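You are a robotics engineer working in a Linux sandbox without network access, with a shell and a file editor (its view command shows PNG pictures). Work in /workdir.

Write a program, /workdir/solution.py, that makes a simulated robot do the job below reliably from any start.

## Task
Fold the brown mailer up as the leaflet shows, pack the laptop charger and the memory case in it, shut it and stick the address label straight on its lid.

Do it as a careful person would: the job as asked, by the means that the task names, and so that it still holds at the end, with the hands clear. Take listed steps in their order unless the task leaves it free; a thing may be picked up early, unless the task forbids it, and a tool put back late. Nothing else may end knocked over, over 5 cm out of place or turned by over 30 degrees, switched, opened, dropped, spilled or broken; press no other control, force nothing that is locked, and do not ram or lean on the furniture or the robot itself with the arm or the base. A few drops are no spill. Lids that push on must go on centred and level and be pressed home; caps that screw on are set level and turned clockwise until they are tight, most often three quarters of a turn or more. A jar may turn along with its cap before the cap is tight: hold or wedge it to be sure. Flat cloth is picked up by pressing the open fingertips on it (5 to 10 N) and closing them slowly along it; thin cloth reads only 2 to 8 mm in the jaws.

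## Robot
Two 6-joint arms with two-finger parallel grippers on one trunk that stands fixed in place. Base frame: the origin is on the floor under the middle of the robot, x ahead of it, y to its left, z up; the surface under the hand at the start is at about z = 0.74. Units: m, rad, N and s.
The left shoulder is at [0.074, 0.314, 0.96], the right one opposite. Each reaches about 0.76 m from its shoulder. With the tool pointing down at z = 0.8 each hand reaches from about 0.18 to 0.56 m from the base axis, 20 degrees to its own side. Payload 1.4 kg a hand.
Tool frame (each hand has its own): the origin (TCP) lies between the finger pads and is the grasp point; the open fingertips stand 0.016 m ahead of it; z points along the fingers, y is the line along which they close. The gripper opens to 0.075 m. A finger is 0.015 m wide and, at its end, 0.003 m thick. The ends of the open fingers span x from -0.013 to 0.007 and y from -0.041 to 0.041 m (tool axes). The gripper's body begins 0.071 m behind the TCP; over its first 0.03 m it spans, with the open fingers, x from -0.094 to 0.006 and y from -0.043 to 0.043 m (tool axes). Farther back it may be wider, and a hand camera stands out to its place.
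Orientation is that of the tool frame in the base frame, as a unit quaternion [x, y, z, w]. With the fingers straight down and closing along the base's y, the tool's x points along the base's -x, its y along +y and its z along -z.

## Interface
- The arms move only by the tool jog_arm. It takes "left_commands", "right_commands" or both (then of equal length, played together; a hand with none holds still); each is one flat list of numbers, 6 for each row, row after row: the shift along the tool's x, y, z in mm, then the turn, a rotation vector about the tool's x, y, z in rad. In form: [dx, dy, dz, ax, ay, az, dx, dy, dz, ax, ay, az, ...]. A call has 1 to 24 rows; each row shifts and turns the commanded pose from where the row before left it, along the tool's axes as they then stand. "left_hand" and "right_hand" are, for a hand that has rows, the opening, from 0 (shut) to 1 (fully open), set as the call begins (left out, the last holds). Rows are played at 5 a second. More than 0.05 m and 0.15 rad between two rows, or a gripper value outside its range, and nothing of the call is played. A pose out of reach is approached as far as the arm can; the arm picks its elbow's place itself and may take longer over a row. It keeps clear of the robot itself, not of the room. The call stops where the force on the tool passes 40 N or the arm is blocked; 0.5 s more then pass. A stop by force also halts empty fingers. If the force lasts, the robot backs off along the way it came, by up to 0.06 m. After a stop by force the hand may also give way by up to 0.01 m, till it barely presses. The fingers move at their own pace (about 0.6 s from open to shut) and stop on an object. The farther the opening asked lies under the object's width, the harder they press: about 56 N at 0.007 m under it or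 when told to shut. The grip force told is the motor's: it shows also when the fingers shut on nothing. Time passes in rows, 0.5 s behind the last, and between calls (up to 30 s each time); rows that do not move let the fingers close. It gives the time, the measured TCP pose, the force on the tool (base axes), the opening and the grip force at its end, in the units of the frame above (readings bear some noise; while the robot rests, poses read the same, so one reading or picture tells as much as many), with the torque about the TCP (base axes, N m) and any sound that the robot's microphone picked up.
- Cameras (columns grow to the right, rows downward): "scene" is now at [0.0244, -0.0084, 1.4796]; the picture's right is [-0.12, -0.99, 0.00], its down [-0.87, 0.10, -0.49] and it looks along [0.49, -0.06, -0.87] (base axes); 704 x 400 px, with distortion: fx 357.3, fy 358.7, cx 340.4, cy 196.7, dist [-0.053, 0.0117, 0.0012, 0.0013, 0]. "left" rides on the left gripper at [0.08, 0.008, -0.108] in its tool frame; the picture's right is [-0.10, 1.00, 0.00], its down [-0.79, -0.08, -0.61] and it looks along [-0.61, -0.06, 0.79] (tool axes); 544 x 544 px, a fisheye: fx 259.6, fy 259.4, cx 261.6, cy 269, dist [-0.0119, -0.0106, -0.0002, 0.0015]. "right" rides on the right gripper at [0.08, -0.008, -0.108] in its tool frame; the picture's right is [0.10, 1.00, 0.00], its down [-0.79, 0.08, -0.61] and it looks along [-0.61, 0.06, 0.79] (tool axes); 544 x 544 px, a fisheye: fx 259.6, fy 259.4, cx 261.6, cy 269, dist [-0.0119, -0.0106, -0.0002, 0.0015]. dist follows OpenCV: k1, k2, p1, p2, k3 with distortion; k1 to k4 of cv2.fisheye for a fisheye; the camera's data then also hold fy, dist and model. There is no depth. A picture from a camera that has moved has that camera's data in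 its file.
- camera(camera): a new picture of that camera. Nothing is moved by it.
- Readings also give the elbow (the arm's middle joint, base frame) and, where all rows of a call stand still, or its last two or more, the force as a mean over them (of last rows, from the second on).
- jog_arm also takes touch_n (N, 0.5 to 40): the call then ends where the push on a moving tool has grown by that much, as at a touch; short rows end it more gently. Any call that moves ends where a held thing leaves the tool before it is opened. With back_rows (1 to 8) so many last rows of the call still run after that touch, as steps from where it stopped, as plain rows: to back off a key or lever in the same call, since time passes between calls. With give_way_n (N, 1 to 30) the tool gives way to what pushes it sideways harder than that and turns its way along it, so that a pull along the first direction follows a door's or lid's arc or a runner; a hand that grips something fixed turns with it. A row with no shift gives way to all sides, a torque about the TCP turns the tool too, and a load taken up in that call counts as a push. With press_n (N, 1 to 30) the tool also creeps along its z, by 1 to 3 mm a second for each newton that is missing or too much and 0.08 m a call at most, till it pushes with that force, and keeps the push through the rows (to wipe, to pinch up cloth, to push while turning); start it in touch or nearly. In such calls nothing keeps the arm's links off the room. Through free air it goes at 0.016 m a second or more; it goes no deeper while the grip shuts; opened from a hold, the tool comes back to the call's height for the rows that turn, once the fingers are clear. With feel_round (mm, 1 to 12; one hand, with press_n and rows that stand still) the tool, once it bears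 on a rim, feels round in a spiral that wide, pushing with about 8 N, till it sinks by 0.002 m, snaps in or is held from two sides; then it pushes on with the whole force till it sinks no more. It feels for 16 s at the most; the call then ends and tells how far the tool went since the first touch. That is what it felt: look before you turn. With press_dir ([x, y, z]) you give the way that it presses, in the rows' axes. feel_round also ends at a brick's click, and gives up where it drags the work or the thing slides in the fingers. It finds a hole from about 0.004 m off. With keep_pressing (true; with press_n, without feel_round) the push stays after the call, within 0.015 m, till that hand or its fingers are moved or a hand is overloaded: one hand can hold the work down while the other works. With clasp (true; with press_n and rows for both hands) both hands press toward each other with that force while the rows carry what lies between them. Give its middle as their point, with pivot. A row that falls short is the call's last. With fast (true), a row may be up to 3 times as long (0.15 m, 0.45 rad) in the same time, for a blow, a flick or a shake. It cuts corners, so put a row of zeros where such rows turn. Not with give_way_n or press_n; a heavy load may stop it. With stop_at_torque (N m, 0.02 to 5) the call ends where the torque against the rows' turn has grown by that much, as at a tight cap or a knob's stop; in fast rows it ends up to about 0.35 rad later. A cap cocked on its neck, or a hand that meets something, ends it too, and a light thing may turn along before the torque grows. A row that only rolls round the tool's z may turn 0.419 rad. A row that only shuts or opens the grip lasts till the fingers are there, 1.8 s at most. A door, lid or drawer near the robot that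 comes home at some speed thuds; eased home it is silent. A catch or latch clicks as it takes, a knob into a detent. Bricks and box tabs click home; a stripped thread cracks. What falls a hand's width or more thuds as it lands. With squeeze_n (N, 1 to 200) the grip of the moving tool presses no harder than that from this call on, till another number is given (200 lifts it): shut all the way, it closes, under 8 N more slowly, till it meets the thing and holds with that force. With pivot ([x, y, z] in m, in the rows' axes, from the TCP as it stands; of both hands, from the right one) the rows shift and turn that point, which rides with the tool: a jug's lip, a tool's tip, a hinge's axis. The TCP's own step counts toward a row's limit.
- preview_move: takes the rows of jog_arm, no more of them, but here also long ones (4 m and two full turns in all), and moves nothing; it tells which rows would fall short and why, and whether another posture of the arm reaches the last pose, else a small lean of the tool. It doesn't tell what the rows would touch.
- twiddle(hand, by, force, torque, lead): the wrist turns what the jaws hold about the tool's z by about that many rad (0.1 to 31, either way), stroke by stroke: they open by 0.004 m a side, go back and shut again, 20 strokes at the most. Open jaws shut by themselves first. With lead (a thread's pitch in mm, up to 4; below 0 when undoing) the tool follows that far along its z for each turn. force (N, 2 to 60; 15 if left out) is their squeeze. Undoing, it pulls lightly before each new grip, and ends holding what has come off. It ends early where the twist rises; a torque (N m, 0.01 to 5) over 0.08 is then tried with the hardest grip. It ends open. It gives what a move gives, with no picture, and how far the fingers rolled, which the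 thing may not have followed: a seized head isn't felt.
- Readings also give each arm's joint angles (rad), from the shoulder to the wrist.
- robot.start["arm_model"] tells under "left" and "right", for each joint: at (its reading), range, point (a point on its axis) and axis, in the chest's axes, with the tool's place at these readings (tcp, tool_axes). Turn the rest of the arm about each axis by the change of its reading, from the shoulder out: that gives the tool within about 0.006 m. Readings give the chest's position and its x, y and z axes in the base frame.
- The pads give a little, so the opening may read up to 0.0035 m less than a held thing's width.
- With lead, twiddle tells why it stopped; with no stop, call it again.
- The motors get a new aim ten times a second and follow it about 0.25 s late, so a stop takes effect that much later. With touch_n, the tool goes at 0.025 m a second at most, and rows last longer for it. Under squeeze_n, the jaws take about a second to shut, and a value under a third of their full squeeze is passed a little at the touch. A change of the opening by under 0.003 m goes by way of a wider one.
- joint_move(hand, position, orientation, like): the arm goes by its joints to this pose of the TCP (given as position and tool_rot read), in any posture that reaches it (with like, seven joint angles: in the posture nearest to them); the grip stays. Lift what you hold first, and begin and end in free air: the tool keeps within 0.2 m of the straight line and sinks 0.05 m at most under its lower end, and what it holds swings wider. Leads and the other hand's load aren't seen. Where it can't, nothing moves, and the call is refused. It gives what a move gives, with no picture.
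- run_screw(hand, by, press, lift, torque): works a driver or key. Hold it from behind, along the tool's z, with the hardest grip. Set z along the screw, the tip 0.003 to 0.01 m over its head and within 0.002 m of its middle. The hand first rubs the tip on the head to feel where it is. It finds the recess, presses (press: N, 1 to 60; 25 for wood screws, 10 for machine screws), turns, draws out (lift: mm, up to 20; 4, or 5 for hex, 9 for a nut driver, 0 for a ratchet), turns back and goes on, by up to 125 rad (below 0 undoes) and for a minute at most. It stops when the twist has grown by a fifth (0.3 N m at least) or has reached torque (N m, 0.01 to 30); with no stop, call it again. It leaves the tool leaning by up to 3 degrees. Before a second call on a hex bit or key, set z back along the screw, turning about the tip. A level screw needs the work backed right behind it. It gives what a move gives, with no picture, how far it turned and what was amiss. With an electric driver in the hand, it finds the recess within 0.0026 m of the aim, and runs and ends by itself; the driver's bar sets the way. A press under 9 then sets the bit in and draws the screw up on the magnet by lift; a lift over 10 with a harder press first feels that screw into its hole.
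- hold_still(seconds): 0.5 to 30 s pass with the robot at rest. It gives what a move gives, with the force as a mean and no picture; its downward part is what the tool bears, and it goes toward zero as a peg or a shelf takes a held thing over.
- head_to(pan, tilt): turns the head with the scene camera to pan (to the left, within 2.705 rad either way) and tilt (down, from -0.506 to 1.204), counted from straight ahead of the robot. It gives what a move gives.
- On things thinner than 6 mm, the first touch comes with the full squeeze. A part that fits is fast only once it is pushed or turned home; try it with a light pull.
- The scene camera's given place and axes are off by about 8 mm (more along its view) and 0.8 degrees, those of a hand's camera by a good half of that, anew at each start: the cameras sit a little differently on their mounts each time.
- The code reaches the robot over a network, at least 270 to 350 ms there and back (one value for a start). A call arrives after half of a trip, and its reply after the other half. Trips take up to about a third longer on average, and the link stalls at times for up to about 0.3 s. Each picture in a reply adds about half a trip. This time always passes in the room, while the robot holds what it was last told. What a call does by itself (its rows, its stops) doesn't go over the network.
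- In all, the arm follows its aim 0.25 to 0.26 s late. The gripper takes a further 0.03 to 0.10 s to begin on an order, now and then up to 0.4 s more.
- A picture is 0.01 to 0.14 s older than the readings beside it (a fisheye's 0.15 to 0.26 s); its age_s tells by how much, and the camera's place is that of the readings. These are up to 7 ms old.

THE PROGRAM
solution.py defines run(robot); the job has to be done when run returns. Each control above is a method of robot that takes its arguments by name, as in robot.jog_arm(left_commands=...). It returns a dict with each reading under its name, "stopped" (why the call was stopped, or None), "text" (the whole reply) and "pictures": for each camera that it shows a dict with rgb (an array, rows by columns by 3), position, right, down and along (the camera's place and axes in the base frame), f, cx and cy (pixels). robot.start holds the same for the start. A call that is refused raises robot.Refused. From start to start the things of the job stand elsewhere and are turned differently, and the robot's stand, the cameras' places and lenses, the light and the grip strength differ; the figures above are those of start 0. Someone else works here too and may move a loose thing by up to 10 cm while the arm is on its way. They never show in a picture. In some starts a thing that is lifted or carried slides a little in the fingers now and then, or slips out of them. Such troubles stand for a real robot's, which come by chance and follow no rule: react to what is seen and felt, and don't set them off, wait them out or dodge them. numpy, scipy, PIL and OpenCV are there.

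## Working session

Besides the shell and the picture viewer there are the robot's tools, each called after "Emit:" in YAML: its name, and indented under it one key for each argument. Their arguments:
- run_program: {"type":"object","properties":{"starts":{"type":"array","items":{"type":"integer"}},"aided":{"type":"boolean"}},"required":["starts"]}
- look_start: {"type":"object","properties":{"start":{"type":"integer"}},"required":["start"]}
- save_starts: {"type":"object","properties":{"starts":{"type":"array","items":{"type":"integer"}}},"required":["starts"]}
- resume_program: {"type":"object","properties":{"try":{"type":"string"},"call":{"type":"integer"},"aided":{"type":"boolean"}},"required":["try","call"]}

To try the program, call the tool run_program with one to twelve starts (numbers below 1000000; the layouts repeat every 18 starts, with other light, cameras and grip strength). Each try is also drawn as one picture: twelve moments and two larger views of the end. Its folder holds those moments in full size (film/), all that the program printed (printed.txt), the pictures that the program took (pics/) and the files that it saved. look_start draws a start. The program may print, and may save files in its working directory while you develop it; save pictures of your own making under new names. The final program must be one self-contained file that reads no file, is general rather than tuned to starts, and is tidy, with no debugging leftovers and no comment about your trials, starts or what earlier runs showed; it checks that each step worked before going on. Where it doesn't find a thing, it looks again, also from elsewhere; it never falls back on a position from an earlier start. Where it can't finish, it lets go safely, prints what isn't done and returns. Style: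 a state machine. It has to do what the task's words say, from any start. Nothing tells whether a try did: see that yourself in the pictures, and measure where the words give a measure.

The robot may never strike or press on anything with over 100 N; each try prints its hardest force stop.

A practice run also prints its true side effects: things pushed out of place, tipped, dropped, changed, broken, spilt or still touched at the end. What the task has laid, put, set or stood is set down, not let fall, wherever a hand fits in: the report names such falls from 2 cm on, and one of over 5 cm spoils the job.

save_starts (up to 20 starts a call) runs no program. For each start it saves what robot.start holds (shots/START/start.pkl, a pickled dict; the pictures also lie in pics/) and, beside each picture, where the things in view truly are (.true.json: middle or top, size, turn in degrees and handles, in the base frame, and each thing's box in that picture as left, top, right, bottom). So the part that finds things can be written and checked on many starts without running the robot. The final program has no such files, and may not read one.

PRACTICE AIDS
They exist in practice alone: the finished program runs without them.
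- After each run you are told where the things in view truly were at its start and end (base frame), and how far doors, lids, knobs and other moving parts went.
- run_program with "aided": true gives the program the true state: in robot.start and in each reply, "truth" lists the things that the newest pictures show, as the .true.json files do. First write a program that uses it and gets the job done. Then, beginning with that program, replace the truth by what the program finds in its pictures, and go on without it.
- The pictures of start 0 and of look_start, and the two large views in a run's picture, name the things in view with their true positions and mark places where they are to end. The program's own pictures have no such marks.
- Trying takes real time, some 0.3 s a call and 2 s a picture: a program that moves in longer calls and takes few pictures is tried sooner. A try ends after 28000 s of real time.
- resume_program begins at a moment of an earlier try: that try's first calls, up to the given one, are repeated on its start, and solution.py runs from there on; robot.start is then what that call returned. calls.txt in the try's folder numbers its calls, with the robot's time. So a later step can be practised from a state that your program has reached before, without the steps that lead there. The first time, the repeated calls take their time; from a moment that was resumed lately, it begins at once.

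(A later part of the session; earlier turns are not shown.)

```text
truly, at the end (base frame, m): memory case middle [0.408, -0.01, 0.751], turned 106.0 degrees; address label middle [0.435, 0.008, 0.804], turned -77.0 degrees; red plug middle [0.319, 0.565, 0.745], turned -90.0 degrees; label feeder middle [0.498, -0.359, 0.777], turned -107.0 degrees; new keyboard middle [0.46, -0.515, 0.751], turned 0.0 degrees; red lead middle [0.47, 0.565, 0.743]; yellow plug middle [0.318, 0.675, 0.746], turned -90.0 degrees; brown mailer left wall top middle [0.403, 0.117, 0.805], turned to 81.3 degrees (shut 90.0, open 0.0); retaining cap middle [0.481, -0.646, 0.767], turned -90.0 degrees; brown mailer left outer wall middle [0.402, 0.12, 0.773], turned to 89.6 degrees (shut 90.0, open 0.0); brown mailer left inner wall middle [0.404, 0.113, 0.775], turned to 97.9 degrees (shut 90.0, open 0.0); brown mailer left lid wing middle [0.406, 0.108, 0.779], turned to 94.2 degrees (shut 90.0, open 0.0); orange plug middle [0.32, 0.73, 0.744], turned -90.0 degrees; yellow lead middle [0.47, 0.675, 0.743]; steel bracket middle [0.525, -0.657, 0.765], turned -90.0 degrees; brown mailer right front ear middle [0.414, -0.077, 0.774], turned to 89.7 degrees (shut 90.0, open 0.0)
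truly, parts that move: brown mailer right front ear turns from 90 (shut) to 0 (open) degrees: -0 at the start, -5 to 163.4 on the way, 89.7 at the end; brown mailer right outer wall turns from 90 (shut) to 0 (open) degrees: 0 at the start, -0.2 to 90.7 on the way, 89.6 at the end; brown mailer right wall top turns from 90 (shut) to 0 (open) degrees: 0 at the start, -1.3 to 84 on the way, 81.1 at the end; brown mailer right inner wall turns from 90 (shut) to 0 (open) degrees: 0 at the start, -0.2 to 133 on the way, 98.2 at the end; brown mailer left front ear turns from 90 (shut) to 0 (open) degrees: -0 at the start, -5 to 157.1 on the way, 89.7 at the end; brown mailer front wall turns from 90 (shut) to 0 (open) degrees: 0 at the start, 0 to 137.2 on the way, 83.8 at the end; brown mailer left outer wall turns from 90 (shut) to 0 (open) degrees: 0 at the start, -0.2 to 91.5 on the way, 89.6 at the end; brown mailer left wall top turns from 90 (shut) to 0 (open) degrees: 0 at the start, -0.1 to 83.4 on the way, 81.3 at the end
    0 s: finding the things
    5 s: calibrating the hands
   93 s: laying the items ready
  117 s: laying the items ready
  130 s: laying the items ready
  151 s: laying the items ready
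  155 s: creasing the side strips
  191 s: creasing the side strips
  208 s: creasing the side strips
  208 s: creasing the left wing
  228 s: creasing the left wing
  228 s: creasing the front wall
  248 s: creasing the front wall
  269 s: creasing the front wall
  269 s: raising the back wall
  331 s: raising the back wall
  331 s: raising the front wall
  392 s: raising the front wall
  392 s: turning the ears in
  452 s: turning the ears in
  452 s: rolling the side walls
  524 s: turning the ears in
  585 s: turning the ears in
  585 s: rolling the side walls
  648 s: turning the ears in
  648 s: packing the charger and the memory case
  695 s: packing the charger and the memory case
  722 s: packing the charger and the memory case
  726 s: folding the lid's wings
  791 s: folding the lid's wings
  858 s: folding the lid's wings
  858 s: folding the tuck flap
  900 s: folding the tuck flap
  900 s: shutting the lid
  955 s: shutting the lid
  955 s: taking the label
  974 s: taking the label
 1002 s: sticking the label on
 1035 s: rubbing the label down
The mailer is folded, packed, shut and labelled.

start 201: the program ran to its end; ended at 1070 s after 470 calls; force stops 0; side effects: none; picture: runs/080_start201/film.png
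truly, at the start (base frame, m): brown mailer middle [0.324, -0.01, 0.741], turned -95.0 degrees; laptop charger middle [0.433, 0.318, 0.751], turned 170.0 degrees; brown mailer inside top [0.328, -0.01, 0.743], turned -95.0 degrees; memory case middle [0.579, 0.231, 0.748], turned -113.0 degrees; address label middle [0.456, -0.393, 0.815], turned -114.0 degrees; brown mailer right outer wall middle [0.313, -0.139, 0.741], turned to 0.0 degrees (shut 90.0, open 0.0); brown mailer left outer wall middle [0.334, 0.12, 0.741], turned to 0.0 degrees (shut 90.0, open 0.0); brown mailer left wall top middle [0.337, 0.154, 0.741], turned to 0.0 degrees (shut 90.0, open 0.0); brown mailer right wall top middle [0.31, -0.174, 0.741], turned to 0.0 degrees (shut 90.0, open 0.0); brown mailer left front ear middle [0.242, 0.119, 0.741], turned to -0.0 degrees (shut 90.0, open 0.0); brown mailer left inner wall middle [0.339, 0.189, 0.741], turned to 0.0 degrees (shut 90.0, open 0.0); brown mailer right inner wall middle [0.308, -0.208, 0.741], turned to 0.0 degrees (shut 90.0, open 0.0); brown mailer right front ear middle [0.222, -0.125, 0.741], turned to -0.0 degrees (shut 90.0, open 0.0); brown mailer right back ear middle [0.405, -0.139, 0.741], turned to 0.0 degrees (shut 90.0, open 0.0); brown mailer left back ear middle [0.425, 0.105, 0.741], turned to 0.0 degrees (shut 90.0, open 0.0); brown mailer front wall middle [0.231, -0.002, 0.741], turned to 0.0 degrees (shut 90.0, open 0.0)
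truly, at the end (base frame, m): brown mailer middle [0.431, 0.022, 0.741], turned -76.0 degrees; laptop charger middle [0.447, 0.049, 0.754], turned 104.0 degrees; brown mailer inside top [0.434, 0.023, 0.743], turned -76.0 degrees; memory case middle [0.416, -0.009, 0.751], turned -75.0 degrees; address label middle [0.438, 0.007, 0.804], turned -76.0 degrees; red plug middle [0.269, 0.515, 0.745], turned -90.0 degrees; label feeder middle [0.48, -0.404, 0.777], turned -114.0 degrees; red lead middle [0.42, 0.515, 0.743]; new keyboard middle [0.41, -0.565, 0.751], turned 0.0 degrees; yellow plug middle [0.268, 0.625, 0.746], turned -90.0 degrees; yellow lead middle [0.42, 0.625, 0.743]; orange plug middle [0.27, 0.68, 0.744], turned -90.0 degrees; brown mailer left wall top middle [0.408, 0.114, 0.805], turned to 80.3 degrees (shut 90.0, open 0.0); orange lead middle [0.42, 0.678, 0.743]; retaining cap middle [0.431, -0.696, 0.767], turned -90.0 degrees; brown mailer left outer wall middle [0.407, 0.117, 0.773], turned to 89.6 degrees (shut 90.0, open 0.0)
truly, parts that move: brown mailer right outer wall turns from 90 (shut) to 0 (open) degrees: 0 at the start, -0.1 to 90.5 on the way, 89.6 at the end; brown mailer left outer wall turns from 90 (shut) to 0 (open) degrees: 0 at the start, -0.1 to 91.2 on the way, 89.6 at the end; brown mailer left wall top turns from 90 (shut) to 0 (open) degrees: 0 at the start, -1.4 to 81.3 on the way, 80.3 at the end; brown mailer right wall top turns from 90 (shut) to 0 (open) degrees: 0 at the start, -1.2 to 80.4 on the way, 79.5 at the end; brown mailer left front ear turns from 90 (shut) to 0 (open) degrees: -0 at the start, -10.5 to 160.4 on the way, 89.5 at the end; brown mailer left inner wall turns from 90 (shut) to 0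 (open) degrees: 0 at the start, -0.1 to 123.2 on the way, 99 at the end; brown mailer right inner wall turns from 90 (shut) to 0 (open) degrees: 0 at the start, 0 to 111.8 on the way, 99.7 at the end; brown mailer right front ear turns from 90 (shut) to 0 (open) degrees: -0 at the start, -10.5 to 162.3 on the way, 89.5 at the end
    0 s: finding the things
    4 s: calibrating the hands
   88 s: laying the items ready
  110 s: laying the items ready
  133 s: laying the items ready
  137 s: creasing the side strips
  172 s: creasing the side strips
  188 s: creasing the side strips
  188 s: creasing the left wing
  207 s: creasing the left wing
  207 s: creasing the front wall
  245 s: creasing the front wall
  265 s: creasing the front wall
  265 s: raising the back wall
  327 s: raising the back wall
  327 s: raising the front wall
  387 s: raising the front wall
  387 s: turning the ears in
  446 s: turning the ears in
  446 s: rolling the side walls
  513 s: turning the ears in
  572 s: turning the ears in
  572 s: rolling the side walls
  627 s: turning the ears in
  627 s: packing the charger and the memory case
  672 s: packing the charger and the memory case
  698 s: packing the charger and the memory case
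  702 s: folding the lid's wings
  764 s: folding the lid's wings
  830 s: folding the lid's wings
  830 s: folding the tuck flap
  872 s: folding the tuck flap
  872 s: shutting the lid
  925 s: shutting the lid
  925 s: taking the label
  943 s: taking the label
  968 s: sticking the label on
 1000 s: rubbing the label down
The mailer is folded, packed, shut and labelled.

start 204: the program ran to its end; ended at 1178 s after 515 calls; force stops 0; side effects: none; picture: runs/080_start204/film.png
truly, at the start (base frame, m): brown mailer middle [0.33, 0.011, 0.741], turned -59.0 degrees; laptop charger middle [0.321, 0.405, 0.751], turned -98.0 degrees; brown mailer inside top [0.333, 0.013, 0.743], turned -59.0 degrees; memory case middle [0.513, 0.415, 0.748], turned -2.0 degrees; address label middle [0.458, -0.285, 0.815], turned -122.0 degrees; brown mailer front wall middle [0.25, -0.037, 0.741], turned to 0.0 degrees (shut 90.0, open 0.0); brown mailer right front ear middle [0.314, -0.142, 0.741], turned to -0.0 degrees (shut 90.0, open 0.0); brown mailer left back ear middle [0.345, 0.163, 0.741], turned to 0.0 degrees (shut 90.0, open 0.0); brown mailer right outer wall middle [0.397, -0.101, 0.741], turned to 0.0 degrees (shut 90.0, open 0.0); brown mailer left front ear middle [0.188, 0.068, 0.741], turned to -0.0 degrees (shut 90.0, open 0.0); brown mailer left inner wall middle [0.227, 0.181, 0.741], turned to 0.0 degrees (shut 90.0, open 0.0); brown mailer left wall top middle [0.245, 0.152, 0.741], turned to 0.0 degrees (shut 90.0, open 0.0); brown mailer left lid wing middle [0.432, 0.201, 0.741], turned to 0.0 degrees (shut 90.0, open 0.0); brown mailer right wall top middle [0.415, -0.131, 0.741], turned to 0.0 degrees (shut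 90.0, open 0.0); brown mailer left outer wall middle [0.263, 0.122, 0.741], turned to 0.0 degrees (shut 90.0, open 0.0); brown mailer back wall middle [0.41, 0.059, 0.741], turned to -0.0 degrees (shut 90.0, open 0.0)
truly, at the end (base frame, m): brown mailer middle [0.432, 0.041, 0.741], turned -77.0 degrees; laptop charger middle [0.447, 0.068, 0.754], turned 103.0 degrees; memory case middle [0.415, 0.009, 0.751], turned -77.0 degrees; address label middle [0.438, 0.025, 0.804], turned -77.0 degrees; new keyboard middle [0.36, -0.515, 0.751], turned 0.0 degrees; red plug middle [0.219, 0.565, 0.745], turned -90.0 degrees; red lead middle [0.37, 0.565, 0.743]; label feeder middle [0.48, -0.299, 0.777], turned -122.0 degrees; retaining cap middle [0.381, -0.646, 0.767], turned -90.0 degrees; yellow plug middle [0.218, 0.675, 0.746], turned -90.0 degrees; steel bracket middle [0.425, -0.657, 0.765], turned -90.0 degrees; brown mailer left wall top middle [0.41, 0.133, 0.805], turned to 83.6 degrees (shut 90.0, open 0.0); yellow lead middle [0.37, 0.675, 0.743]; retaining cap middle [0.469, -0.646, 0.767], turned -90.0 degrees; red plug middle [0.522, 0.565, 0.745], turned -90.0 degrees; brown mailer left outer wall middle [0.41, 0.137, 0.773], turned to 89.6 degrees (shut 90.0, open 0.0)
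truly, parts that move: brown mailer front wall turns from 90 (shut) to 0 (open) degrees: 0 at the start, 0 to 139.9 on the way, 84.3 at the end; brown mailer right front ear turns from 90 (shut) to 0 (open) degrees: -0 at the start, -10.5 to 159.2 on the way, 89.5 at the end; brown mailer left back ear turns from 90 (shut) to 0 (open) degrees: 0 at the start, -21.3 to 152.1 on the way, 89.6 at the end; brown mailer right outer wall turns from 90 (shut) to 0 (open) degrees: 0 at the start, -0.1 to 90.5 on the way, 89.6 at the end; brown mailer left front ear turns from 90 (shut) to 0 (open) degrees: -0 at the start, -10.5 to 158.2 on the way, 89.5 at the end; brown mailer left inner wall turns from 90 (shut) to 0 (open) degrees: 0 at the start, 0 to 127.6 on the way, 95.7 at the end; brown mailer left wall top turns from 90 (shut) to 0 (open) degrees: 0 at the start, -2.3 to 84.9 on the way, 83.6 at the end; brown mailer left lid wing turns from 90 (shut) to 0 (open) degrees: 0 at the start, 0 to 172 on the way, 92.7 at the end
    0 s: finding the things
    5 s: calibrating the hands
  110 s: laying the items ready
  137 s: laying the items ready
  160 s: laying the items ready
  164 s: creasing the side strips
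  198 s: creasing the side strips
  216 s: creasing the side strips
  232 s: creasing the side strips
  267 s: creasing the side strips
  280 s: creasing the side strips
  298 s: creasing the side strips
  298 s: creasing the left wing
  317 s: creasing the left wing
  317 s: creasing the front wall
  356 s: creasing the front wall
  356 s: raising the back wall
  418 s: raising the back wall
  418 s: raising the front wall
  478 s: raising the front wall
  478 s: turning the ears in
  538 s: turning the ears in
  538 s: rolling the side walls
  605 s: turning the ears in
  667 s: turning the ears in
  667 s: rolling the side walls
  728 s: turning the ears in
  728 s: packing the charger and the memory case
  774 s: packing the charger and the memory case
  800 s: packing the charger and the memory case
  804 s: folding the lid's wings
  866 s: folding the lid's wings
  934 s: folding the lid's wings
  934 s: folding the tuck flap
  975 s: folding the tuck flap
  975 s: shutting the lid
 1032 s: shutting the lid
 1032 s: taking the label
 1050 s: taking the label
 1077 s: sticking the label on
 1108 s: rubbing the label down
The mailer is folded, packed, shut and labelled.

start 205: the program ran to its end; ended at 1009 s after 423 calls; force stops 1, the hardest at 40 N; side effects: none; picture: runs/080_start205/film.png
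truly, at the start (base frame, m): brown mailer middle [0.314, -0.12, 0.741], turned -119.0 degrees; laptop charger middle [0.405, 0.26, 0.751], turned 109.0 degrees; brown mailer inside top [0.317, -0.122, 0.743], turned -119.0 degrees; memory case middle [0.301, 0.26, 0.748], turned 20.0 degrees; address label middle [0.322, -0.479, 0.815], turned -105.0 degrees; brown mailer left front ear middle [0.293, 0.031, 0.741], turned to -0.0 degrees (shut 90.0, open 0.0); brown mailer left outer wall middle [0.376, -0.007, 0.741], turned to 0.0 degrees (shut 90.0, open 0.0); brown mailer left wall top middle [0.393, 0.024, 0.741], turned to 0.0 degrees (shut 90.0, open 0.0); brown mailer left inner wall middle [0.41, 0.054, 0.741], turned to 0.0 degrees (shut 90.0, open 0.0); brown mailer front wall middle [0.232, -0.075, 0.741], turned to 0.0 degrees (shut 90.0, open 0.0); brown mailer right outer wall middle [0.251, -0.234, 0.741], turned to 0.0 degrees (shut 90.0, open 0.0); brown mailer right wall top middle [0.234, -0.265, 0.741], turned to 0.0 degrees (shut 90.0, open 0.0); brown mailer right front ear middle [0.174, -0.183, 0.741], turned to -0.0 degrees (shut 90.0, open 0.0); brown mailer back wall middle [0.395, -0.165, 0.741], turned to -0.0 degrees (shut 90.0, open 0.0); brown mailer right back ear middle [0.335, -0.272, 0.741], turned to 0.0 degrees (shut 90.0, open 0.0); brown mailer left back ear middle [0.453, -0.058, 0.741], turned to 0.0 degrees (shut 90.0, open 0.0)
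truly, at the end (base frame, m): memory case middle [0.412, -0.005, 0.751], turned -63.0 degrees; address label middle [0.322, -0.479, 0.815], turned -105.0 degrees; brown mailer right wall top middle [0.465, -0.054, 0.805], turned to 79.3 degrees (shut 90.0, open 0.0); brown mailer right front ear middle [0.431, -0.071, 0.774], turned to 89.5 degrees (shut 90.0, open 0.0); brown mailer right outer wall middle [0.466, -0.057, 0.773], turned to 89.7 degrees (shut 90.0, open 0.0); brown mailer right inner wall middle [0.463, -0.051, 0.775], turned to 99.9 degrees (shut 90.0, open 0.0); brown mailer right lid wing middle [0.46, -0.046, 0.779], turned to 93.1 degrees (shut 90.0, open 0.0); brown mailer left wall top middle [0.379, 0.116, 0.805], turned to 79.1 degrees (shut 90.0, open 0.0); brown mailer lid middle [0.422, 0.031, 0.802], turned to 90.8 degrees (shut 90.0, open 0.0); brown mailer left front ear middle [0.346, 0.099, 0.774], turned to 89.5 degrees (shut 90.0, open 0.0); brown mailer left outer wall middle [0.377, 0.119, 0.773], turned to 89.7 degrees (shut 90.0, open 0.0); brown mailer left lid wing middle [0.383, 0.107, 0.779], turned to 93.7 degrees (shut 90.0, open 0.0); brown mailer left inner wall middle [0.381, 0.113, 0.775], turned to 100.1 degrees (shut 90.0, open 0.0); brown mailer tuck flap middle [0.369, 0.004, 0.772], turned to 88.6 degrees (shut 90.0, open 0.0); brown mailer front wall middle [0.364, 0.002, 0.773], turned to 84.4 degrees (shut 90.0, open 0.0); leaflet middle [0.753, -0.13, 0.873], turned -90.0 degrees
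truly, parts that move: brown mailer left front ear turns from 90 (shut) to 0 (open) degrees: -0 at the start, -5.1 to 154 on the way, 89.5 at the end; brown mailer left outer wall turns from 90 (shut) to 0 (open) degrees: 0 at the start, -0.2 to 91.6 on the way, 89.7 at the end; brown mailer left wall top turns from 90 (shut) to 0 (open) degrees: 0 at the start, -1.2 to 80.1 on the way, 79.1 at the end; brown mailer left inner wall turns from 90 (shut) to 0 (open) degrees: 0 at the start, 0 to 124.4 on the way, 100.1 at the end; brown mailer front wall turns from 90 (shut) to 0 (open) degrees: 0 at the start, 0 to 137.3 on the way, 84.4 at the end; brown mailer right outer wall turns from 90 (shut) to 0 (open) degrees: 0 at the start, -0.2 to 90.4 on the way, 89.7 at the end; brown mailer right wall top turns from 90 (shut) to 0 (open) degrees: 0 at the start, -0.2 to 82.5 on the way, 79.3 at the end; brown mailer right front ear turns from 90 (shut) to 0 (open) degrees: -0 at the start, -5.1 to 160.1 on the way, 89.5 at the end
    0 s: finding the things
    5 s: calibrating the hands
  115 s: laying the items ready
  136 s: laying the items ready
  161 s: laying the items ready
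  165 s: creasing the side strips
  202 s: creasing the side strips
  219 s: creasing the side strips
  219 s: creasing the left wing
  239 s: creasing the left wing
  239 s: creasing the front wall
  278 s: creasing the front wall
  299 s: creasing the front wall
  299 s: raising the back wall
  362 s: raising the back wall
  362 s: raising the front wall
  424 s: raising the front wall
  424 s: turning the ears in
  484 s: turning the ears in
  484 s: rolling the side walls
  566 s: turning the ears in
  610 s: turning the ears in
  610 s: rolling the side walls
  667 s: turning the ears in
  667 s: packing the charger and the memory case
  714 s: packing the charger and the memory case
  740 s: packing the charger and the memory case
  744 s: folding the lid's wings
  809 s: folding the lid's wings
  878 s: folding the lid's wings
  878 s: folding the tuck flap
  920 s: folding the tuck flap
  920 s: shutting the lid
  976 s: shutting the lid
  976 s: taking the label
  996 s: taking the label
Stopped: the right hand cannot reach [ 0.246 -0.464  0.889]. Not done: taking the label; sticking the label on; rubbing the label down.

start 206: the program ran to its end; ended at 1172 s after 504 calls; force stops 2, the hardest at 41 N; side effects: none; picture: runs/080_start206/film.png
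truly, at the start (base frame, m): brown mailer middle [0.374, -0.097, 0.741], turned -117.0 degrees; laptop charger middle [0.419, 0.242, 0.751], turned -92.0 degrees; brown mailer inside top [0.377, -0.099, 0.743], turned -117.0 degrees; memory case middle [0.614, 0.098, 0.748], turned -122.0 degrees; address label middle [0.533, -0.454, 0.815], turned -59.0 degrees; brown mailer left front ear middle [0.348, 0.054, 0.741], turned to -0.0 degrees (shut 90.0, open 0.0); brown mailer front wall middle [0.291, -0.054, 0.741], turned to 0.0 degrees (shut 90.0, open 0.0); brown mailer right outer wall middle [0.314, -0.212, 0.741], turned to 0.0 degrees (shut 90.0, open 0.0); brown mailer right wall top middle [0.299, -0.243, 0.741], turned to 0.0 degrees (shut 90.0, open 0.0); brown mailer right inner wall middle [0.283, -0.274, 0.741], turned to 0.0 degrees (shut 90.0, open 0.0); brown mailer right back ear middle [0.4, -0.247, 0.741], turned to 0.0 degrees (shut 90.0, open 0.0); brown mailer right front ear middle [0.236, -0.164, 0.741], turned to -0.0 degrees (shut 90.0, open 0.0); brown mailer left outer wall middle [0.433, 0.019, 0.741], turned to 0.0 degrees (shut 90.0, open 0.0); brown mailer left wall top middle [0.449, 0.05, 0.741], turned to 0.0 degrees (shut 90.0, open 0.0); brown mailer back wall middle [0.457, -0.139, 0.741], turned to -0.0 degrees (shut 90.0, open 0.0); brown mailer left inner wall middle [0.464, 0.081, 0.741], turned to 0.0 degrees (shut 90.0, open 0.0)
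truly, at the end (base frame, m): brown mailer middle [0.424, 0.033, 0.741], turned -66.0 degrees; laptop charger middle [0.433, 0.059, 0.754], turned 115.0 degrees; memory case middle [0.413, -0.003, 0.751], turned -64.0 degrees; address label middle [0.429, 0.015, 0.804], turned -65.0 degrees; red plug middle [0.319, 0.415, 0.745], turned -90.0 degrees; yellow plug middle [0.318, 0.525, 0.746], turned -90.0 degrees; orange plug middle [0.32, 0.58, 0.744], turned -90.0 degrees; red lead middle [0.47, 0.415, 0.743]; yellow lead middle [0.47, 0.525, 0.743]; label feeder middle [0.555, -0.441, 0.777], turned -59.0 degrees; orange lead middle [0.47, 0.578, 0.743]; brown mailer left wall top middle [0.384, 0.12, 0.805], turned to 87.0 degrees (shut 90.0, open 0.0); brown mailer left outer wall middle [0.383, 0.123, 0.773], turned to 89.6 degrees (shut 90.0, open 0.0); brown mailer left back ear middle [0.415, 0.133, 0.771], turned to 89.6 degrees (shut 90.0, open 0.0); brown mailer left inner wall middle [0.386, 0.116, 0.774], turned to 92.3 degrees (shut 90.0, open 0.0); new keyboard middle [0.46, -0.665, 0.751], turned 0.0 degrees
truly, parts that move: brown mailer left front ear turns from 90 (shut) to 0 (open) degrees: -0 at the start, -9.7 to 156.2 on the way, 89.5 at the end; brown mailer front wall turns from 90 (shut) to 0 (open) degrees: 0 at the start, 0 to 139.5 on the way, 84.4 at the end; brown mailer right outer wall turns from 90 (shut) to 0 (open) degrees: 0 at the start, -0.1 to 90.5 on the way, 89.7 at the end; brown mailer right wall top turns from 90 (shut) to 0 (open) degrees: 0 at the start, -1.4 to 80.7 on the way, 78.4 at the end; brown mailer right inner wall turns from 90 (shut) to 0 (open) degrees: 0 at the start, 0 to 134.8 on the way, 100.8 at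 the end; brown mailer right back ear turns from 90 (shut) to 0 (open) degrees: 0 at the start, -0.9 to 157.2 on the way, 89.6 at the end; brown mailer right front ear turns from 90 (shut) to 0 (open) degrees: -0 at the start, -9.7 to 164.1 on the way, 89.5 at the end; brown mailer left outer wall turns from 90 (shut) to 0 (open) degrees: 0 at the start, -0.2 to 91.2 on the way, 89.6 at the end
    0 s: finding the things
    5 s: calibrating the hands
   95 s: laying the items ready
  123 s: laying the items ready
  141 s: laying the items ready
  165 s: laying the items ready
  170 s: creasing the side strips
  206 s: creasing the side strips
  223 s: creasing the side strips
  223 s: creasing the left wing
  244 s: creasing the left wing
  244 s: creasing the front wall
  264 s: creasing the front wall
  284 s: creasing the front wall
  284 s: raising the back wall
  346 s: raising the back wall
  346 s: raising the front wall
  407 s: raising the front wall
  407 s: turning the ears in
  466 s: turning the ears in
  466 s: rolling the side walls
  538 s: turning the ears in
  538 s: rolling the side walls
  618 s: turning the ears in
  680 s: turning the ears in
  680 s: rolling the side walls
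  742 s: turning the ears in
  742 s: packing the charger and the memory case
  768 s: packing the charger and the memory case
  794 s: packing the charger and the memory case
  798 s: folding the lid's wings
  845 s: folding the lid's wings
  913 s: folding the lid's wings
  913 s: folding the tuck flap
  955 s: folding the tuck flap
  955 s: shutting the lid
 1013 s: shutting the lid
 1013 s: taking the label
 1033 s: taking the label
 1063 s: sticking the label on
 1101 s: rubbing the label down
The mailer is folded, packed, shut and labelled.

start 208: the program ran to its end; ended at 1194 s after 503 calls; force stops 1, the hardest at 40 N; side effects: none; picture: runs/080_start208/film.png
truly, at the start (base frame, m): brown mailer middle [0.312, 0.046, 0.741], turned -92.0 degrees; laptop charger middle [0.317, 0.352, 0.751], turned 79.0 degrees; brown mailer inside top [0.316, 0.046, 0.743], turned -92.0 degrees; memory case middle [0.615, 0.363, 0.748], turned -148.0 degrees; address label middle [0.524, -0.251, 0.815], turned -73.0 degrees; brown mailer left wall top middle [0.318, 0.211, 0.741], turned to 0.0 degrees (shut 90.0, open 0.0); brown mailer left inner wall middle [0.319, 0.245, 0.741], turned to 0.0 degrees (shut 90.0, open 0.0); brown mailer right outer wall middle [0.308, -0.084, 0.741], turned to 0.0 degrees (shut 90.0, open 0.0); brown mailer left outer wall middle [0.316, 0.176, 0.741], turned to 0.0 degrees (shut 90.0, open 0.0); brown mailer right front ear middle [0.217, -0.074, 0.741], turned to -0.0 degrees (shut 90.0, open 0.0); brown mailer right wall top middle [0.307, -0.119, 0.741], turned to 0.0 degrees (shut 90.0, open 0.0); brown mailer left back ear middle [0.408, 0.165, 0.741], turned to 0.0 degrees (shut 90.0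, open 0.0); brown mailer right inner wall middle [0.306, -0.153, 0.741], turned to 0.0 degrees (shut 90.0, open 0.0); brown mailer left front ear middle [0.225, 0.171, 0.741], turned to -0.0 degrees (shut 90.0, open 0.0); brown mailer front wall middle [0.22, 0.049, 0.741], turned to 0.0 degrees (shut 90.0, open 0.0); brown mailer right back ear middle [0.4, -0.079, 0.741], turned to 0.0 degrees (shut 90.0, open 0.0)
truly, at the end (base frame, m): brown mailer middle [0.425, 0.064, 0.741], turned -76.0 degrees; laptop charger middle [0.439, 0.087, 0.754], turned -76.0 degrees; brown mailer inside top [0.429, 0.065, 0.743], turned -76.0 degrees; memory case middle [0.408, 0.029, 0.751], turned 105.0 degrees; address label middle [0.434, 0.048, 0.804], turned -76.0 degrees; red plug middle [0.269, 0.565, 0.745], turned -90.0 degrees; new keyboard middle [0.41, -0.515, 0.751], turned 0.0 degrees; red lead middle [0.42, 0.565, 0.743]; brown mailer left wall top middle [0.402, 0.156, 0.805], turned to 80.5 degrees (shut 90.0, open 0.0); retaining cap middle [0.431, -0.646, 0.767], turned -90.0 degrees; yellow plug middle [0.268, 0.675, 0.746], turned -90.0 degrees; brown mailer left outer wall middle [0.401, 0.16, 0.773], turned to 89.6 degrees (shut 90.0, open 0.0); brown mailer left inner wall middle [0.403, 0.153, 0.775], turned to 98.8 degrees (shut 90.0, open 0.0); brown mailer left lid wing middle [0.404, 0.147, 0.779], turned to 93.4 degrees (shut 90.0, open 0.0); brown mailer left back ear middle [0.434, 0.165, 0.771], turned to 89.6 degrees (shut 90.0, open 0.0); steel bracket middle [0.475, -0.657, 0.765], turned -90.0 degrees
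truly, parts that move: brown mailer left wall top turns from 90 (shut) to 0 (open) degrees: 0 at the start, -1.3 to 82.2 on the way, 80.5 at the end; brown mailer left inner wall turns from 90 (shut) to 0 (open) degrees: 0 at the start, 0 to 124.2 on the way, 98.8 at the end; brown mailer right outer wall turns from 90 (shut) to 0 (open) degrees: 0 at the start, -0.1 to 90.5 on the way, 89.7 at the end; brown mailer left outer wall turns from 90 (shut) to 0 (open) degrees: 0 at the start, -0.1 to 91.8 on the way, 89.6 at the end; brown mailer right front ear turns from 90 (shut) to 0 (open) degrees: -0 at the start, -4 to 160.7 on the way, 89.5 at the end; brown mailer right wall top turns from 90 (shut) to 0 (open) degrees: 0 at the start, -2.4 to 80.2 on the way, 77.9 at the end; brown mailer left back ear turns from 90 (shut) to 0 (open) degrees: 0 at the start, -12.5 to 151.5 on the way, 89.6 at the end; brown mailer right inner wall turns from 90 (shut) to 0 (open) degrees: 0 at the start, 0 to 132.4 on the way, 101.3 at the end
    0 s: finding the things
    5 s: calibrating the hands
   91 s: laying the items ready
  118 s: laying the items ready
  144 s: laying the items ready
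  148 s: creasing the side strips
  183 s: creasing the side strips
  200 s: creasing the side strips
  200 s: creasing the left wing
  220 s: creasing the left wing
  239 s: creasing the left wing
  239 s: creasing the front wall
  258 s: creasing the front wall
  278 s: creasing the front wall
  298 s: creasing the front wall
  298 s: raising the back wall
  360 s: raising the back wall
  424 s: raising the back wall
  424 s: raising the front wall
  486 s: raising the front wall
  486 s: turning the ears in
  545 s: turning the ears in
  545 s: rolling the side walls
  617 s: turning the ears in
  680 s: turning the ears in
  680 s: rolling the side walls
  742 s: turning the ears in
  742 s: packing the charger and the memory case
  789 s: packing the charger and the memory case
  815 s: packing the charger and the memory case
  819 s: folding the lid's wings
  883 s: folding the lid's wings
  951 s: folding the lid's wings
  951 s: folding the tuck flap
  992 s: folding the tuck flap
  992 s: shutting the lid
 1046 s: shutting the lid
 1046 s: taking the label
 1065 s: taking the label
 1091 s: sticking the label on
 1124 s: rubbing the label down
The mailer is folded, packed, shut and labelled.

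start 211: the program ran to its end; ended at 1072 s after 470 calls; force stops 0; side effects: none; picture: runs/080_start211/film.png
truly, at the start (base frame, m): brown mailer middle [0.391, 0.05, 0.741], turned -77.0 degrees; laptop charger middle [0.37, 0.407, 0.751], turned 101.0 degrees; brown mailer inside top [0.395, 0.051, 0.743], turned -77.0 degrees; memory case middle [0.533, 0.315, 0.748], turned -70.0 degrees; address label middle [0.536, -0.323, 0.815], turned -64.0 degrees; brown mailer left inner wall middle [0.347, 0.245, 0.741], turned to 0.0 degrees (shut 90.0, open 0.0); brown mailer left wall top middle [0.354, 0.211, 0.741], turned to 0.0 degrees (shut 90.0, open 0.0); brown mailer left outer wall middle [0.362, 0.177, 0.741], turned to 0.0 degrees (shut 90.0, open 0.0); brown mailer left back ear middle [0.453, 0.19, 0.741], turned to 0.0 degrees (shut 90.0, open 0.0); brown mailer left front ear middle [0.274, 0.149, 0.741], turned to -0.0 degrees (shut 90.0, open 0.0); brown mailer right front ear middle [0.328, -0.089, 0.741], turned to -0.0 degrees (shut 90.0, open 0.0); brown mailer front wall middle [0.3, 0.03, 0.741], turned to 0.0 degrees (shut 90.0, open 0.0); brown mailer left lid wing middle [0.547, 0.199, 0.741], turned to 0.0 degrees (shut 90.0, open 0.0); brown mailer right outer wall middle [0.419, -0.077, 0.741], turned to 0.0 degrees (shut 90.0, open 0.0); brown mailer right wall top middle [0.427, -0.111, 0.741], turned to 0.0 degrees (shut 90.0, open 0.0); brown mailer back wall middle [0.482, 0.071, 0.741], turned to -0.0 degrees (shut 90.0, open 0.0)
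truly, at the end (base frame, m): brown mailer middle [0.429, 0.027, 0.741], turned -64.0 degrees; laptop charger middle [0.44, 0.057, 0.754], turned 117.0 degrees; brown mailer inside top [0.433, 0.028, 0.743], turned -64.0 degrees; memory case middle [0.422, -0.011, 0.751], turned -65.0 degrees; address label middle [0.437, 0.01, 0.804], turned -63.0 degrees; red plug middle [0.319, 0.565, 0.745], turned -90.0 degrees; new keyboard middle [0.46, -0.515, 0.751], turned 0.0 degrees; red lead middle [0.47, 0.565, 0.743]; yellow plug middle [0.318, 0.675, 0.746], turned -90.0 degrees; brown mailer left wall top middle [0.388, 0.113, 0.805], turned to 82.4 degrees (shut 90.0, open 0.0); label feeder middle [0.56, -0.311, 0.777], turned -64.0 degrees; retaining cap middle [0.481, -0.646, 0.767], turned -90.0 degrees; brown mailer left outer wall middle [0.387, 0.116, 0.773], turned to 89.6 degrees (shut 90.0, open 0.0); brown mailer left back ear middle [0.418, 0.127, 0.771], turned to 89.6 degrees (shut 90.0, open 0.0); brown mailer left inner wall middle [0.39, 0.109, 0.774], turned to 96.9 degrees (shut 90.0, open 0.0); brown mailer left lid wing middle [0.393, 0.104, 0.779], turned to 93.9 degrees (shut 90.0, open 0.0)
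truly, parts that move: brown mailer left inner wall turns from 90 (shut) to 0 (open) degrees: 0 at the start, -0.1 to 121.7 on the way, 96.9 at the end; brown mailer left wall top turns from 90 (shut) to 0 (open) degrees: 0 at the start, 0 to 83.7 on the way, 82.4 at the end; brown mailer left outer wall turns from 90 (shut) to 0 (open) degrees: 0 at the start, -0.1 to 90.8 on the way, 89.6 at the end; brown mailer left back ear turns from 90 (shut) to 0 (open) degrees: 0 at the start, -11.4 to 149.7 on the way, 89.6 at the end; brown mailer left front ear turns from 90 (shut) to 0 (open) degrees: -0 at the start, -12.7 to 154.4 on the way, 89.5 at the end; brown mailer right front ear turns from 90 (shut) to 0 (open) degrees: -0 at the start, -12.7 to 164.9 on the way, 89.5 at the end; brown mailer front wall turns from 90 (shut) to 0 (open) degrees: 0 at the start, 0 to 141 on the way, 84.3 at the end; brown mailer left lid wing turns from 90 (shut) to 0 (open) degrees: 0 at the start, 0 to 172 on the way, 93.9 at the end
    0 s: finding the things
    4 s: calibrating the hands
   90 s: laying the items ready
  111 s: laying the items ready
  133 s: laying the items ready
  138 s: creasing the side strips
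  172 s: creasing the side strips
  188 s: creasing the side strips
  188 s: creasing the left wing
  208 s: creasing the left wing
  208 s: creasing the front wall
  246 s: creasing the front wall
  265 s: creasing the front wall
  265 s: raising the back wall
  327 s: raising the back wall
  327 s: raising the front wall
  387 s: raising the front wall
  387 s: turning the ears in
  446 s: turning the ears in
  446 s: rolling the side walls
  512 s: turning the ears in
  573 s: turning the ears in
  573 s: rolling the side walls
  639 s: turning the ears in
  639 s: packing the charger and the memory case
  665 s: packing the charger and the memory case
  691 s: packing the charger and the memory case
  695 s: folding the lid's wings
  758 s: folding the lid's wings
  824 s: folding the lid's wings
  824 s: folding the tuck flap
  866 s: folding the tuck flap
  866 s: shutting the lid
  918 s: shutting the lid
  918 s: taking the label
  937 s: taking the label
  967 s: sticking the label on
 1003 s: rubbing the label down
The mailer is folded, packed, shut and labelled.

start 212: the program ran to its end; ended at 1088 s after 479 calls; force stops 0; side effects: none; picture: runs/080_start212/film.png
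truly, at the start (base frame, m): brown mailer middle [0.348, -0.074, 0.741], turned -61.0 degrees; laptop charger middle [0.4, 0.309, 0.751], turned 65.0 degrees; brown mailer inside top [0.352, -0.072, 0.743], turned -61.0 degrees; memory case middle [0.547, 0.222, 0.748], turned -37.0 degrees; address label middle [0.453, -0.389, 0.815], turned -107.0 degrees; brown mailer front wall middle [0.267, -0.119, 0.741], turned to 0.0 degrees (shut 90.0, open 0.0); brown mailer right front ear middle [0.328, -0.226, 0.741], turned to -0.0 degrees (shut 90.0, open 0.0); brown mailer right outer wall middle [0.412, -0.187, 0.741], turned to 0.0 degrees (shut 90.0, open 0.0); brown mailer left front ear middle [0.208, -0.012, 0.741], turned to -0.0 degrees (shut 90.0, open 0.0); brown mailer back wall middle [0.429, -0.028, 0.741], turned to -0.0 degrees (shut 90.0, open 0.0); brown mailer left outer wall middle [0.284, 0.039, 0.741], turned to 0.0 degrees (shut 90.0, open 0.0); brown mailer right wall top middle [0.429, -0.218, 0.741], turned to 0.0 degrees (shut 90.0, open 0.0); brown mailer left inner wall middle [0.25, 0.1, 0.741], turned to 0.0 degrees (shut 90.0, open 0.0); brown mailer left wall top middle [0.267, 0.07, 0.741], turned to 0.0 degrees (shut 90.0, open 0.0); brown mailer right back ear middle [0.488, -0.136, 0.741], turned to 0.0 degrees (shut 90.0, open 0.0); brown mailer left back ear middle [0.368, 0.078, 0.741], turned to 0.0 degrees (shut 90.0, open 0.0)
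truly, at the end (base frame, m): brown mailer middle [0.427, 0.029, 0.741], turned -75.0 degrees; laptop charger middle [0.438, 0.055, 0.754], turned -74.0 degrees; brown mailer inside top [0.431, 0.03, 0.743], turned -75.0 degrees; memory case middle [0.408, -0.005, 0.751], turned -75.0 degrees; address label middle [0.435, 0.014, 0.804], turned -75.0 degrees; red plug middle [0.269, 0.465, 0.745], turned -90.0 degrees; red lead middle [0.42, 0.465, 0.743]; yellow plug middle [0.268, 0.575, 0.746], turned -90.0 degrees; label feeder middle [0.478, -0.397, 0.777], turned -107.0 degrees; yellow lead middle [0.42, 0.575, 0.743]; orange plug middle [0.27, 0.63, 0.744], turned -90.0 degrees; new keyboard middle [0.41, -0.615, 0.751], turned 0.0 degrees; orange lead middle [0.42, 0.628, 0.743]; brown mailer left wall top middle [0.403, 0.121, 0.805], turned to 80.4 degrees (shut 90.0, open 0.0); red plug middle [0.571, 0.465, 0.745], turned -90.0 degrees; brown mailer left outer wall middle [0.402, 0.124, 0.773], turned to 89.6 degrees (shut 90.0, open 0.0)
truly, parts that move: brown mailer front wall turns from 90 (shut) to 0 (open) degrees: 0 at the start, 0 to 136.4 on the way, 83.9 at the end; brown mailer right front ear turns from 90 (shut) to 0 (open) degrees: -0 at the start, -3.6 to 158.4 on the way, 89.5 at the end; brown mailer right outer wall turns from 90 (shut) to 0 (open) degrees: 0 at the start, -0.1 to 90.7 on the way, 89.6 at the end; brown mailer left front ear turns from 90 (shut) to 0 (open) degrees: -0 at the start, -3.6 to 159.4 on the way, 89.5 at the end; brown mailer back wall turns from 90 (shut) to 0 (open) degrees: -0 at the start, -0.3 to 139 on the way, 91.1 at the end; brown mailer left outer wall turns from 90 (shut) to 0 (open) degrees: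 0 at the start, -0.2 to 92.3 on the way, 89.6 at the end; brown mailer right wall top turns from 90 (shut) to 0 (open) degrees: 0 at the start, -1.2 to 82.7 on the way, 80 at the end; brown mailer left inner wall turns from 90 (shut) to 0 (open) degrees: 0 at the start, 0 to 122.4 on the way, 98.8 at the end
    0 s: finding the things
    4 s: calibrating the hands
   90 s: laying the items ready
  return _methods._mean(a, axis=axis, dtype=dtype,
  ret = um.true_divide(
  116 s: laying the items ready
  138 s: laying the items ready
  143 s: creasing the side strips
  178 s: creasing the side strips
  194 s: creasing the side strips
  194 s: creasing the left wing
  214 s: creasing the left wing
  214 s: creasing the front wall
  252 s: creasing the front wall
  271 s: creasing the front wall
  271 s: raising the back wall
  332 s: raising the back wall
  332 s: raising the front wall
  392 s: raising the front wall
  392 s: turning the ears in
  450 s: turning the ears in
  450 s: rolling the side walls
  522 s: turning the ears in
  582 s: turning the ears in
  582 s: rolling the side walls
  649 s: turning the ears in
  649 s: packing the charger and the memory case
  694 s: packing the charger and the memory case
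  719 s: packing the charger and the memory case
  723 s: folding the lid's wings
  785 s: folding the lid's wings
  849 s: folding the lid's wings
  849 s: folding the tuck flap
  891 s: folding the tuck flap
  891 s: shutting the lid
  943 s: shutting the lid
  943 s: taking the label
  960 s: taking the label
  986 s: sticking the label on
 1019 s: rubbing the label down
The mailer is folded, packed, shut and labelled.

start 213: the program ran to its end; ended at 1097 s after 460 calls; force stops 0; side effects: none; picture: runs/080_start213/film.png
truly, at the start (base frame, m): brown mailer middle [0.346, -0.087, 0.741], turned -104.0 degrees; laptop charger middle [0.339, 0.267, 0.751], turned -154.0 degrees; brown mailer inside top [0.35, -0.088, 0.743], turned -104.0 degrees; memory case middle [0.3, 0.357, 0.748], turned 176.0 degrees; address label middle [0.425, -0.426, 0.815], turned -72.0 degrees; brown mailer left front ear middle [0.286, 0.054, 0.741], turned to -0.0 degrees (shut 90.0, open 0.0); brown mailer left wall top middle [0.386, 0.073, 0.741], turned to 0.0 degrees (shut 90.0, open 0.0); brown mailer left inner wall middle [0.394, 0.106, 0.741], turned to 0.0 degrees (shut 90.0, open 0.0); brown mailer left outer wall middle [0.377, 0.039, 0.741], turned to 0.0 degrees (shut 90.0, open 0.0); brown mailer left back ear middle [0.465, 0.01, 0.741], turned to 0.0 degrees (shut 90.0, open 0.0); brown mailer front wall middle [0.256, -0.065, 0.741], turned to 0.0 degrees (shut 90.0, open 0.0); brown mailer right outer wall middle [0.315, -0.213, 0.741], turned to 0.0 degrees (shut 90.0, open 0.0); brown mailer right front ear middle [0.228, -0.184, 0.741], turned to -0.0 degrees (shut 90.0, open 0.0); brown mailer right wall top middle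 [0.307, -0.247, 0.741], turned to 0.0 degrees (shut 90.0, open 0.0); brown mailer right inner wall middle [0.299, -0.281, 0.741], turned to 0.0 degrees (shut 90.0, open 0.0); brown mailer right back ear middle [0.406, -0.228, 0.741], turned to 0.0 degrees (shut 90.0, open 0.0)
truly, at the end (base frame, m): memory case middle [0.407, -0.002, 0.751], turned 118.0 degrees; address label middle [0.428, 0.022, 0.804], turned -61.0 degrees; red plug middle [0.269, 0.465, 0.745], turned -90.0 degrees; label feeder middle [0.45, -0.418, 0.777], turned -72.0 degrees; red lead middle [0.42, 0.465, 0.743]; yellow plug middle [0.268, 0.575, 0.746], turned -90.0 degrees; yellow lead middle [0.42, 0.575, 0.743]; orange plug middle [0.27, 0.63, 0.744], turned -90.0 degrees; new keyboard middle [0.41, -0.615, 0.751], turned 0.0 degrees; orange lead middle [0.42, 0.628, 0.743]; brown mailer left wall top middle [0.376, 0.121, 0.805], turned to 78.3 degrees (shut 90.0, open 0.0); brown mailer left outer wall middle [0.374, 0.123, 0.773], turned to 89.7 degrees (shut 90.0, open 0.0); brown mailer left inner wall middle [0.377, 0.117, 0.775], turned to 100.9 degrees (shut 90.0, open 0.0); red plug middle [0.572, 0.465, 0.745], turned -90.0 degrees; brown mailer left lid wing middle [0.381, 0.112, 0.779], turned to 93.3 degrees (shut 90.0, open 0.0); yellow plug middle [0.572, 0.575, 0.746], turned -90.0 degrees
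truly, parts that move: brown mailer left front ear turns from 90 (shut) to 0 (open) degrees: -0 at the start, -11.6 to 159.6 on the way, 89.5 at the end; brown mailer left wall top turns from 90 (shut) to 0 (open) degrees: 0 at the start, -0.1 to 80.1 on the way, 78.3 at the end; brown mailer left inner wall turns from 90 (shut) to 0 (open) degrees: 0 at the start, 0 to 124.9 on the way, 100.9 at the end; brown mailer left outer wall turns from 90 (shut) to 0 (open) degrees: 0 at the start, -0.2 to 91 on the way, 89.7 at the end; brown mailer left back ear turns from 90 (shut) to 0 (open) degrees: 0 at the start, -14.8 to 152.9 on the way, 89.6 at the end; brown mailer front wall turns from 90 (shut) to 0 (open) degrees: 0 at the start, 0 to 140.4 on the way, 84.1 at the end; brown mailer right outer wall turns from 90 (shut) to 0 (open) degrees: 0 at the start, -0.2 to 90.5 on the way, 89.6 at the end; brown mailer right front ear turns from 90 (shut) to 0 (open) degrees: -0 at the start, -11.6 to 160.4 on the way, 89.5 at the end
    0 s: finding the things
    5 s: calibrating the hands
   94 s: laying the items ready
  117 s: laying the items ready
  141 s: laying the items ready
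  146 s: creasing the side strips
  182 s: creasing the side strips
  199 s: creasing the side strips
  199 s: creasing the left wing
  219 s: creasing the left wing
  239 s: creasing the left wing
  239 s: creasing the front wall
  278 s: creasing the front wall
  298 s: creasing the front wall
  298 s: raising the back wall
  361 s: raising the back wall
  361 s: raising the front wall
  422 s: raising the front wall
  422 s: turning the ears in
  482 s: turning the ears in
  482 s: rolling the side walls
  551 s: turning the ears in
  594 s: turning the ears in
  594 s: rolling the side walls
  648 s: turning the ears in
  648 s: packing the charger and the memory case
  675 s: packing the charger and the memory case
  702 s: packing the charger and the memory case
  706 s: folding the lid's wings
  770 s: folding the lid's wings
  839 s: folding the lid's wings
  839 s: folding the tuck flap
  882 s: folding the tuck flap
  882 s: shutting the lid
  936 s: shutting the lid
  936 s: taking the label
  956 s: taking the label
  988 s: sticking the label on
 1026 s: rubbing the label down
The mailer is folded, packed, shut and labelled.

start 214: the program ran to its end; ended at 1099 s after 480 calls; force stops 1, the hardest at 40 N; side effects: none; picture: runs/080_start214/film.png
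truly, at the start (base frame, m): brown mailer middle [0.334, -0.023, 0.741], turned -93.0 degrees; laptop charger middle [0.292, 0.352, 0.751], turned -82.0 degrees; brown mailer inside top [0.338, -0.023, 0.743], turned -93.0 degrees; memory case middle [0.493, 0.331, 0.748], turned -21.0 degrees; address label middle [0.476, -0.287, 0.815], turned -76.0 degrees; brown mailer front wall middle [0.241, -0.018, 0.741], turned to 0.0 degrees (shut 90.0, open 0.0); brown mailer right front ear middle [0.236, -0.14, 0.741], turned to -0.0 degrees (shut 90.0, open 0.0); brown mailer right outer wall middle [0.327, -0.153, 0.741], turned to 0.0 degrees (shut 90.0, open 0.0); brown mailer left front ear middle [0.249, 0.104, 0.741], turned to -0.0 degrees (shut 90.0, open 0.0); red plug middle [0.269, 0.515, 0.745], turned -90.0 degrees; brown mailer right wall top middle [0.325, -0.187, 0.741], turned to 0.0 degrees (shut 90.0, open 0.0); brown mailer back wall middle [0.427, -0.028, 0.741], turned to -0.0 degrees (shut 90.0, open 0.0); brown mailer left outer wall middle [0.341, 0.107, 0.741], turned to 0.0 degrees (shut 90.0, open 0.0); brown mailer right back ear middle [0.419, -0.15, 0.741], turned to 0.0 degrees (shut 90.0, open 0.0); brown mailer right inner wall middle [0.323, -0.222, 0.741], turned to 0.0 degrees (shut 90.0, open 0.0); brown mailer left wall top middle [0.343, 0.142, 0.741], turned to 0.0 degrees (shut 90.0, open 0.0)
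truly, at the end (base frame, m): brown mailer middle [0.427, 0.049, 0.741], turned -76.0 degrees; laptop charger middle [0.441, 0.072, 0.754], turned -76.0 degrees; brown mailer inside top [0.431, 0.05, 0.743], turned -76.0 degrees; memory case middle [0.41, 0.016, 0.751], turned -75.0 degrees; address label middle [0.434, 0.032, 0.804], turned -77.0 degrees; red plug middle [0.269, 0.515, 0.745], turned -90.0 degrees; red lead middle [0.42, 0.515, 0.743]; new keyboard middle [0.41, -0.565, 0.751], turned 0.0 degrees; yellow plug middle [0.268, 0.625, 0.746], turned -90.0 degrees; label feeder middle [0.501, -0.281, 0.777], turned -76.0 degrees; yellow lead middle [0.42, 0.625, 0.743]; brown mailer left wall top middle [0.404, 0.142, 0.805], turned to 81.1 degrees (shut 90.0, open 0.0); orange plug middle [0.27, 0.68, 0.744], turned -90.0 degrees; brown mailer left outer wall middle [0.403, 0.145, 0.773], turned to 89.6 degrees (shut 90.0, open 0.0); brown mailer left inner wall middle [0.405, 0.138, 0.775], turned to 98.1 degrees (shut 90.0, open 0.0); brown mailer left lid wing middle [0.407, 0.133, 0.779], turned to 92.9 degrees (shut 90.0, open 0.0)
truly, parts that move: brown mailer front wall turns from 90 (shut) to 0 (open) degrees: 0 at the start, 0 to 136 on the way, 83.8 at the end; brown mailer right front ear turns from 90 (shut) to 0 (open) degrees: -0 at the start, -3.2 to 158.8 on the way, 89.5 at the end; brown mailer right outer wall turns from 90 (shut) to 0 (open) degrees: 0 at the start, -0.2 to 90.6 on the way, 89.7 at the end; brown mailer left front ear turns from 90 (shut) to 0 (open) degrees: -0 at the start, -3.2 to 159.4 on the way, 89.7 at the end; brown mailer right wall top turns from 90 (shut) to 0 (open) degrees: 0 at the start, -1.7 to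 81.2 on the way, 78.9 at the end; brown mailer back wall turns from 90 (shut) to 0 (open) degrees: -0 at the start, -0.2 to 140.7 on the way, 91 at the end; brown mailer left outer wall turns from 90 (shut) to 0 (open) degrees: 0 at the start, -0.2 to 92.1 on the way, 89.6 at the end; brown mailer right back ear turns from 90 (shut) to 0 (open) degrees: 0 at the start, -0.8 to 156.8 on the way, 89.6 at the end
    0 s: finding the things
    5 s: calibrating the hands
   70 s: laying the items ready
   84 s: laying the items ready
  106 s: laying the items ready
  110 s: creasing the side strips
  145 s: creasing the side strips
  162 s: creasing the side strips
  179 s: creasing the side strips
  179 s: creasing the left wing
  198 s: creasing the left wing
  198 s: creasing the front wall
  237 s: creasing the front wall
  256 s: creasing the front wall
  276 s: creasing the front wall
  276 s: raising the back wall
  338 s: raising the back wall
  338 s: raising the front wall
  399 s: raising the front wall
  399 s: turning the ears in
  458 s: turning the ears in
  458 s: rolling the side walls
  529 s: turning the ears in
  591 s: turning the ears in
  591 s: rolling the side walls
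  655 s: turning the ears in
  655 s: packing the charger and the memory case
  701 s: packing the charger and the memory case
  726 s: packing the charger and the memory case
  730 s: folding the lid's wings
  792 s: folding the lid's wings
  858 s: folding the lid's wings
  858 s: folding the tuck flap
  901 s: folding the tuck flap
  901 s: shutting the lid
  953 s: shutting the lid
  953 s: taking the label
  971 s: taking the label
  998 s: sticking the label on
 1030 s: rubbing the label down
The mailer is folded, packed, shut and labelled.
```

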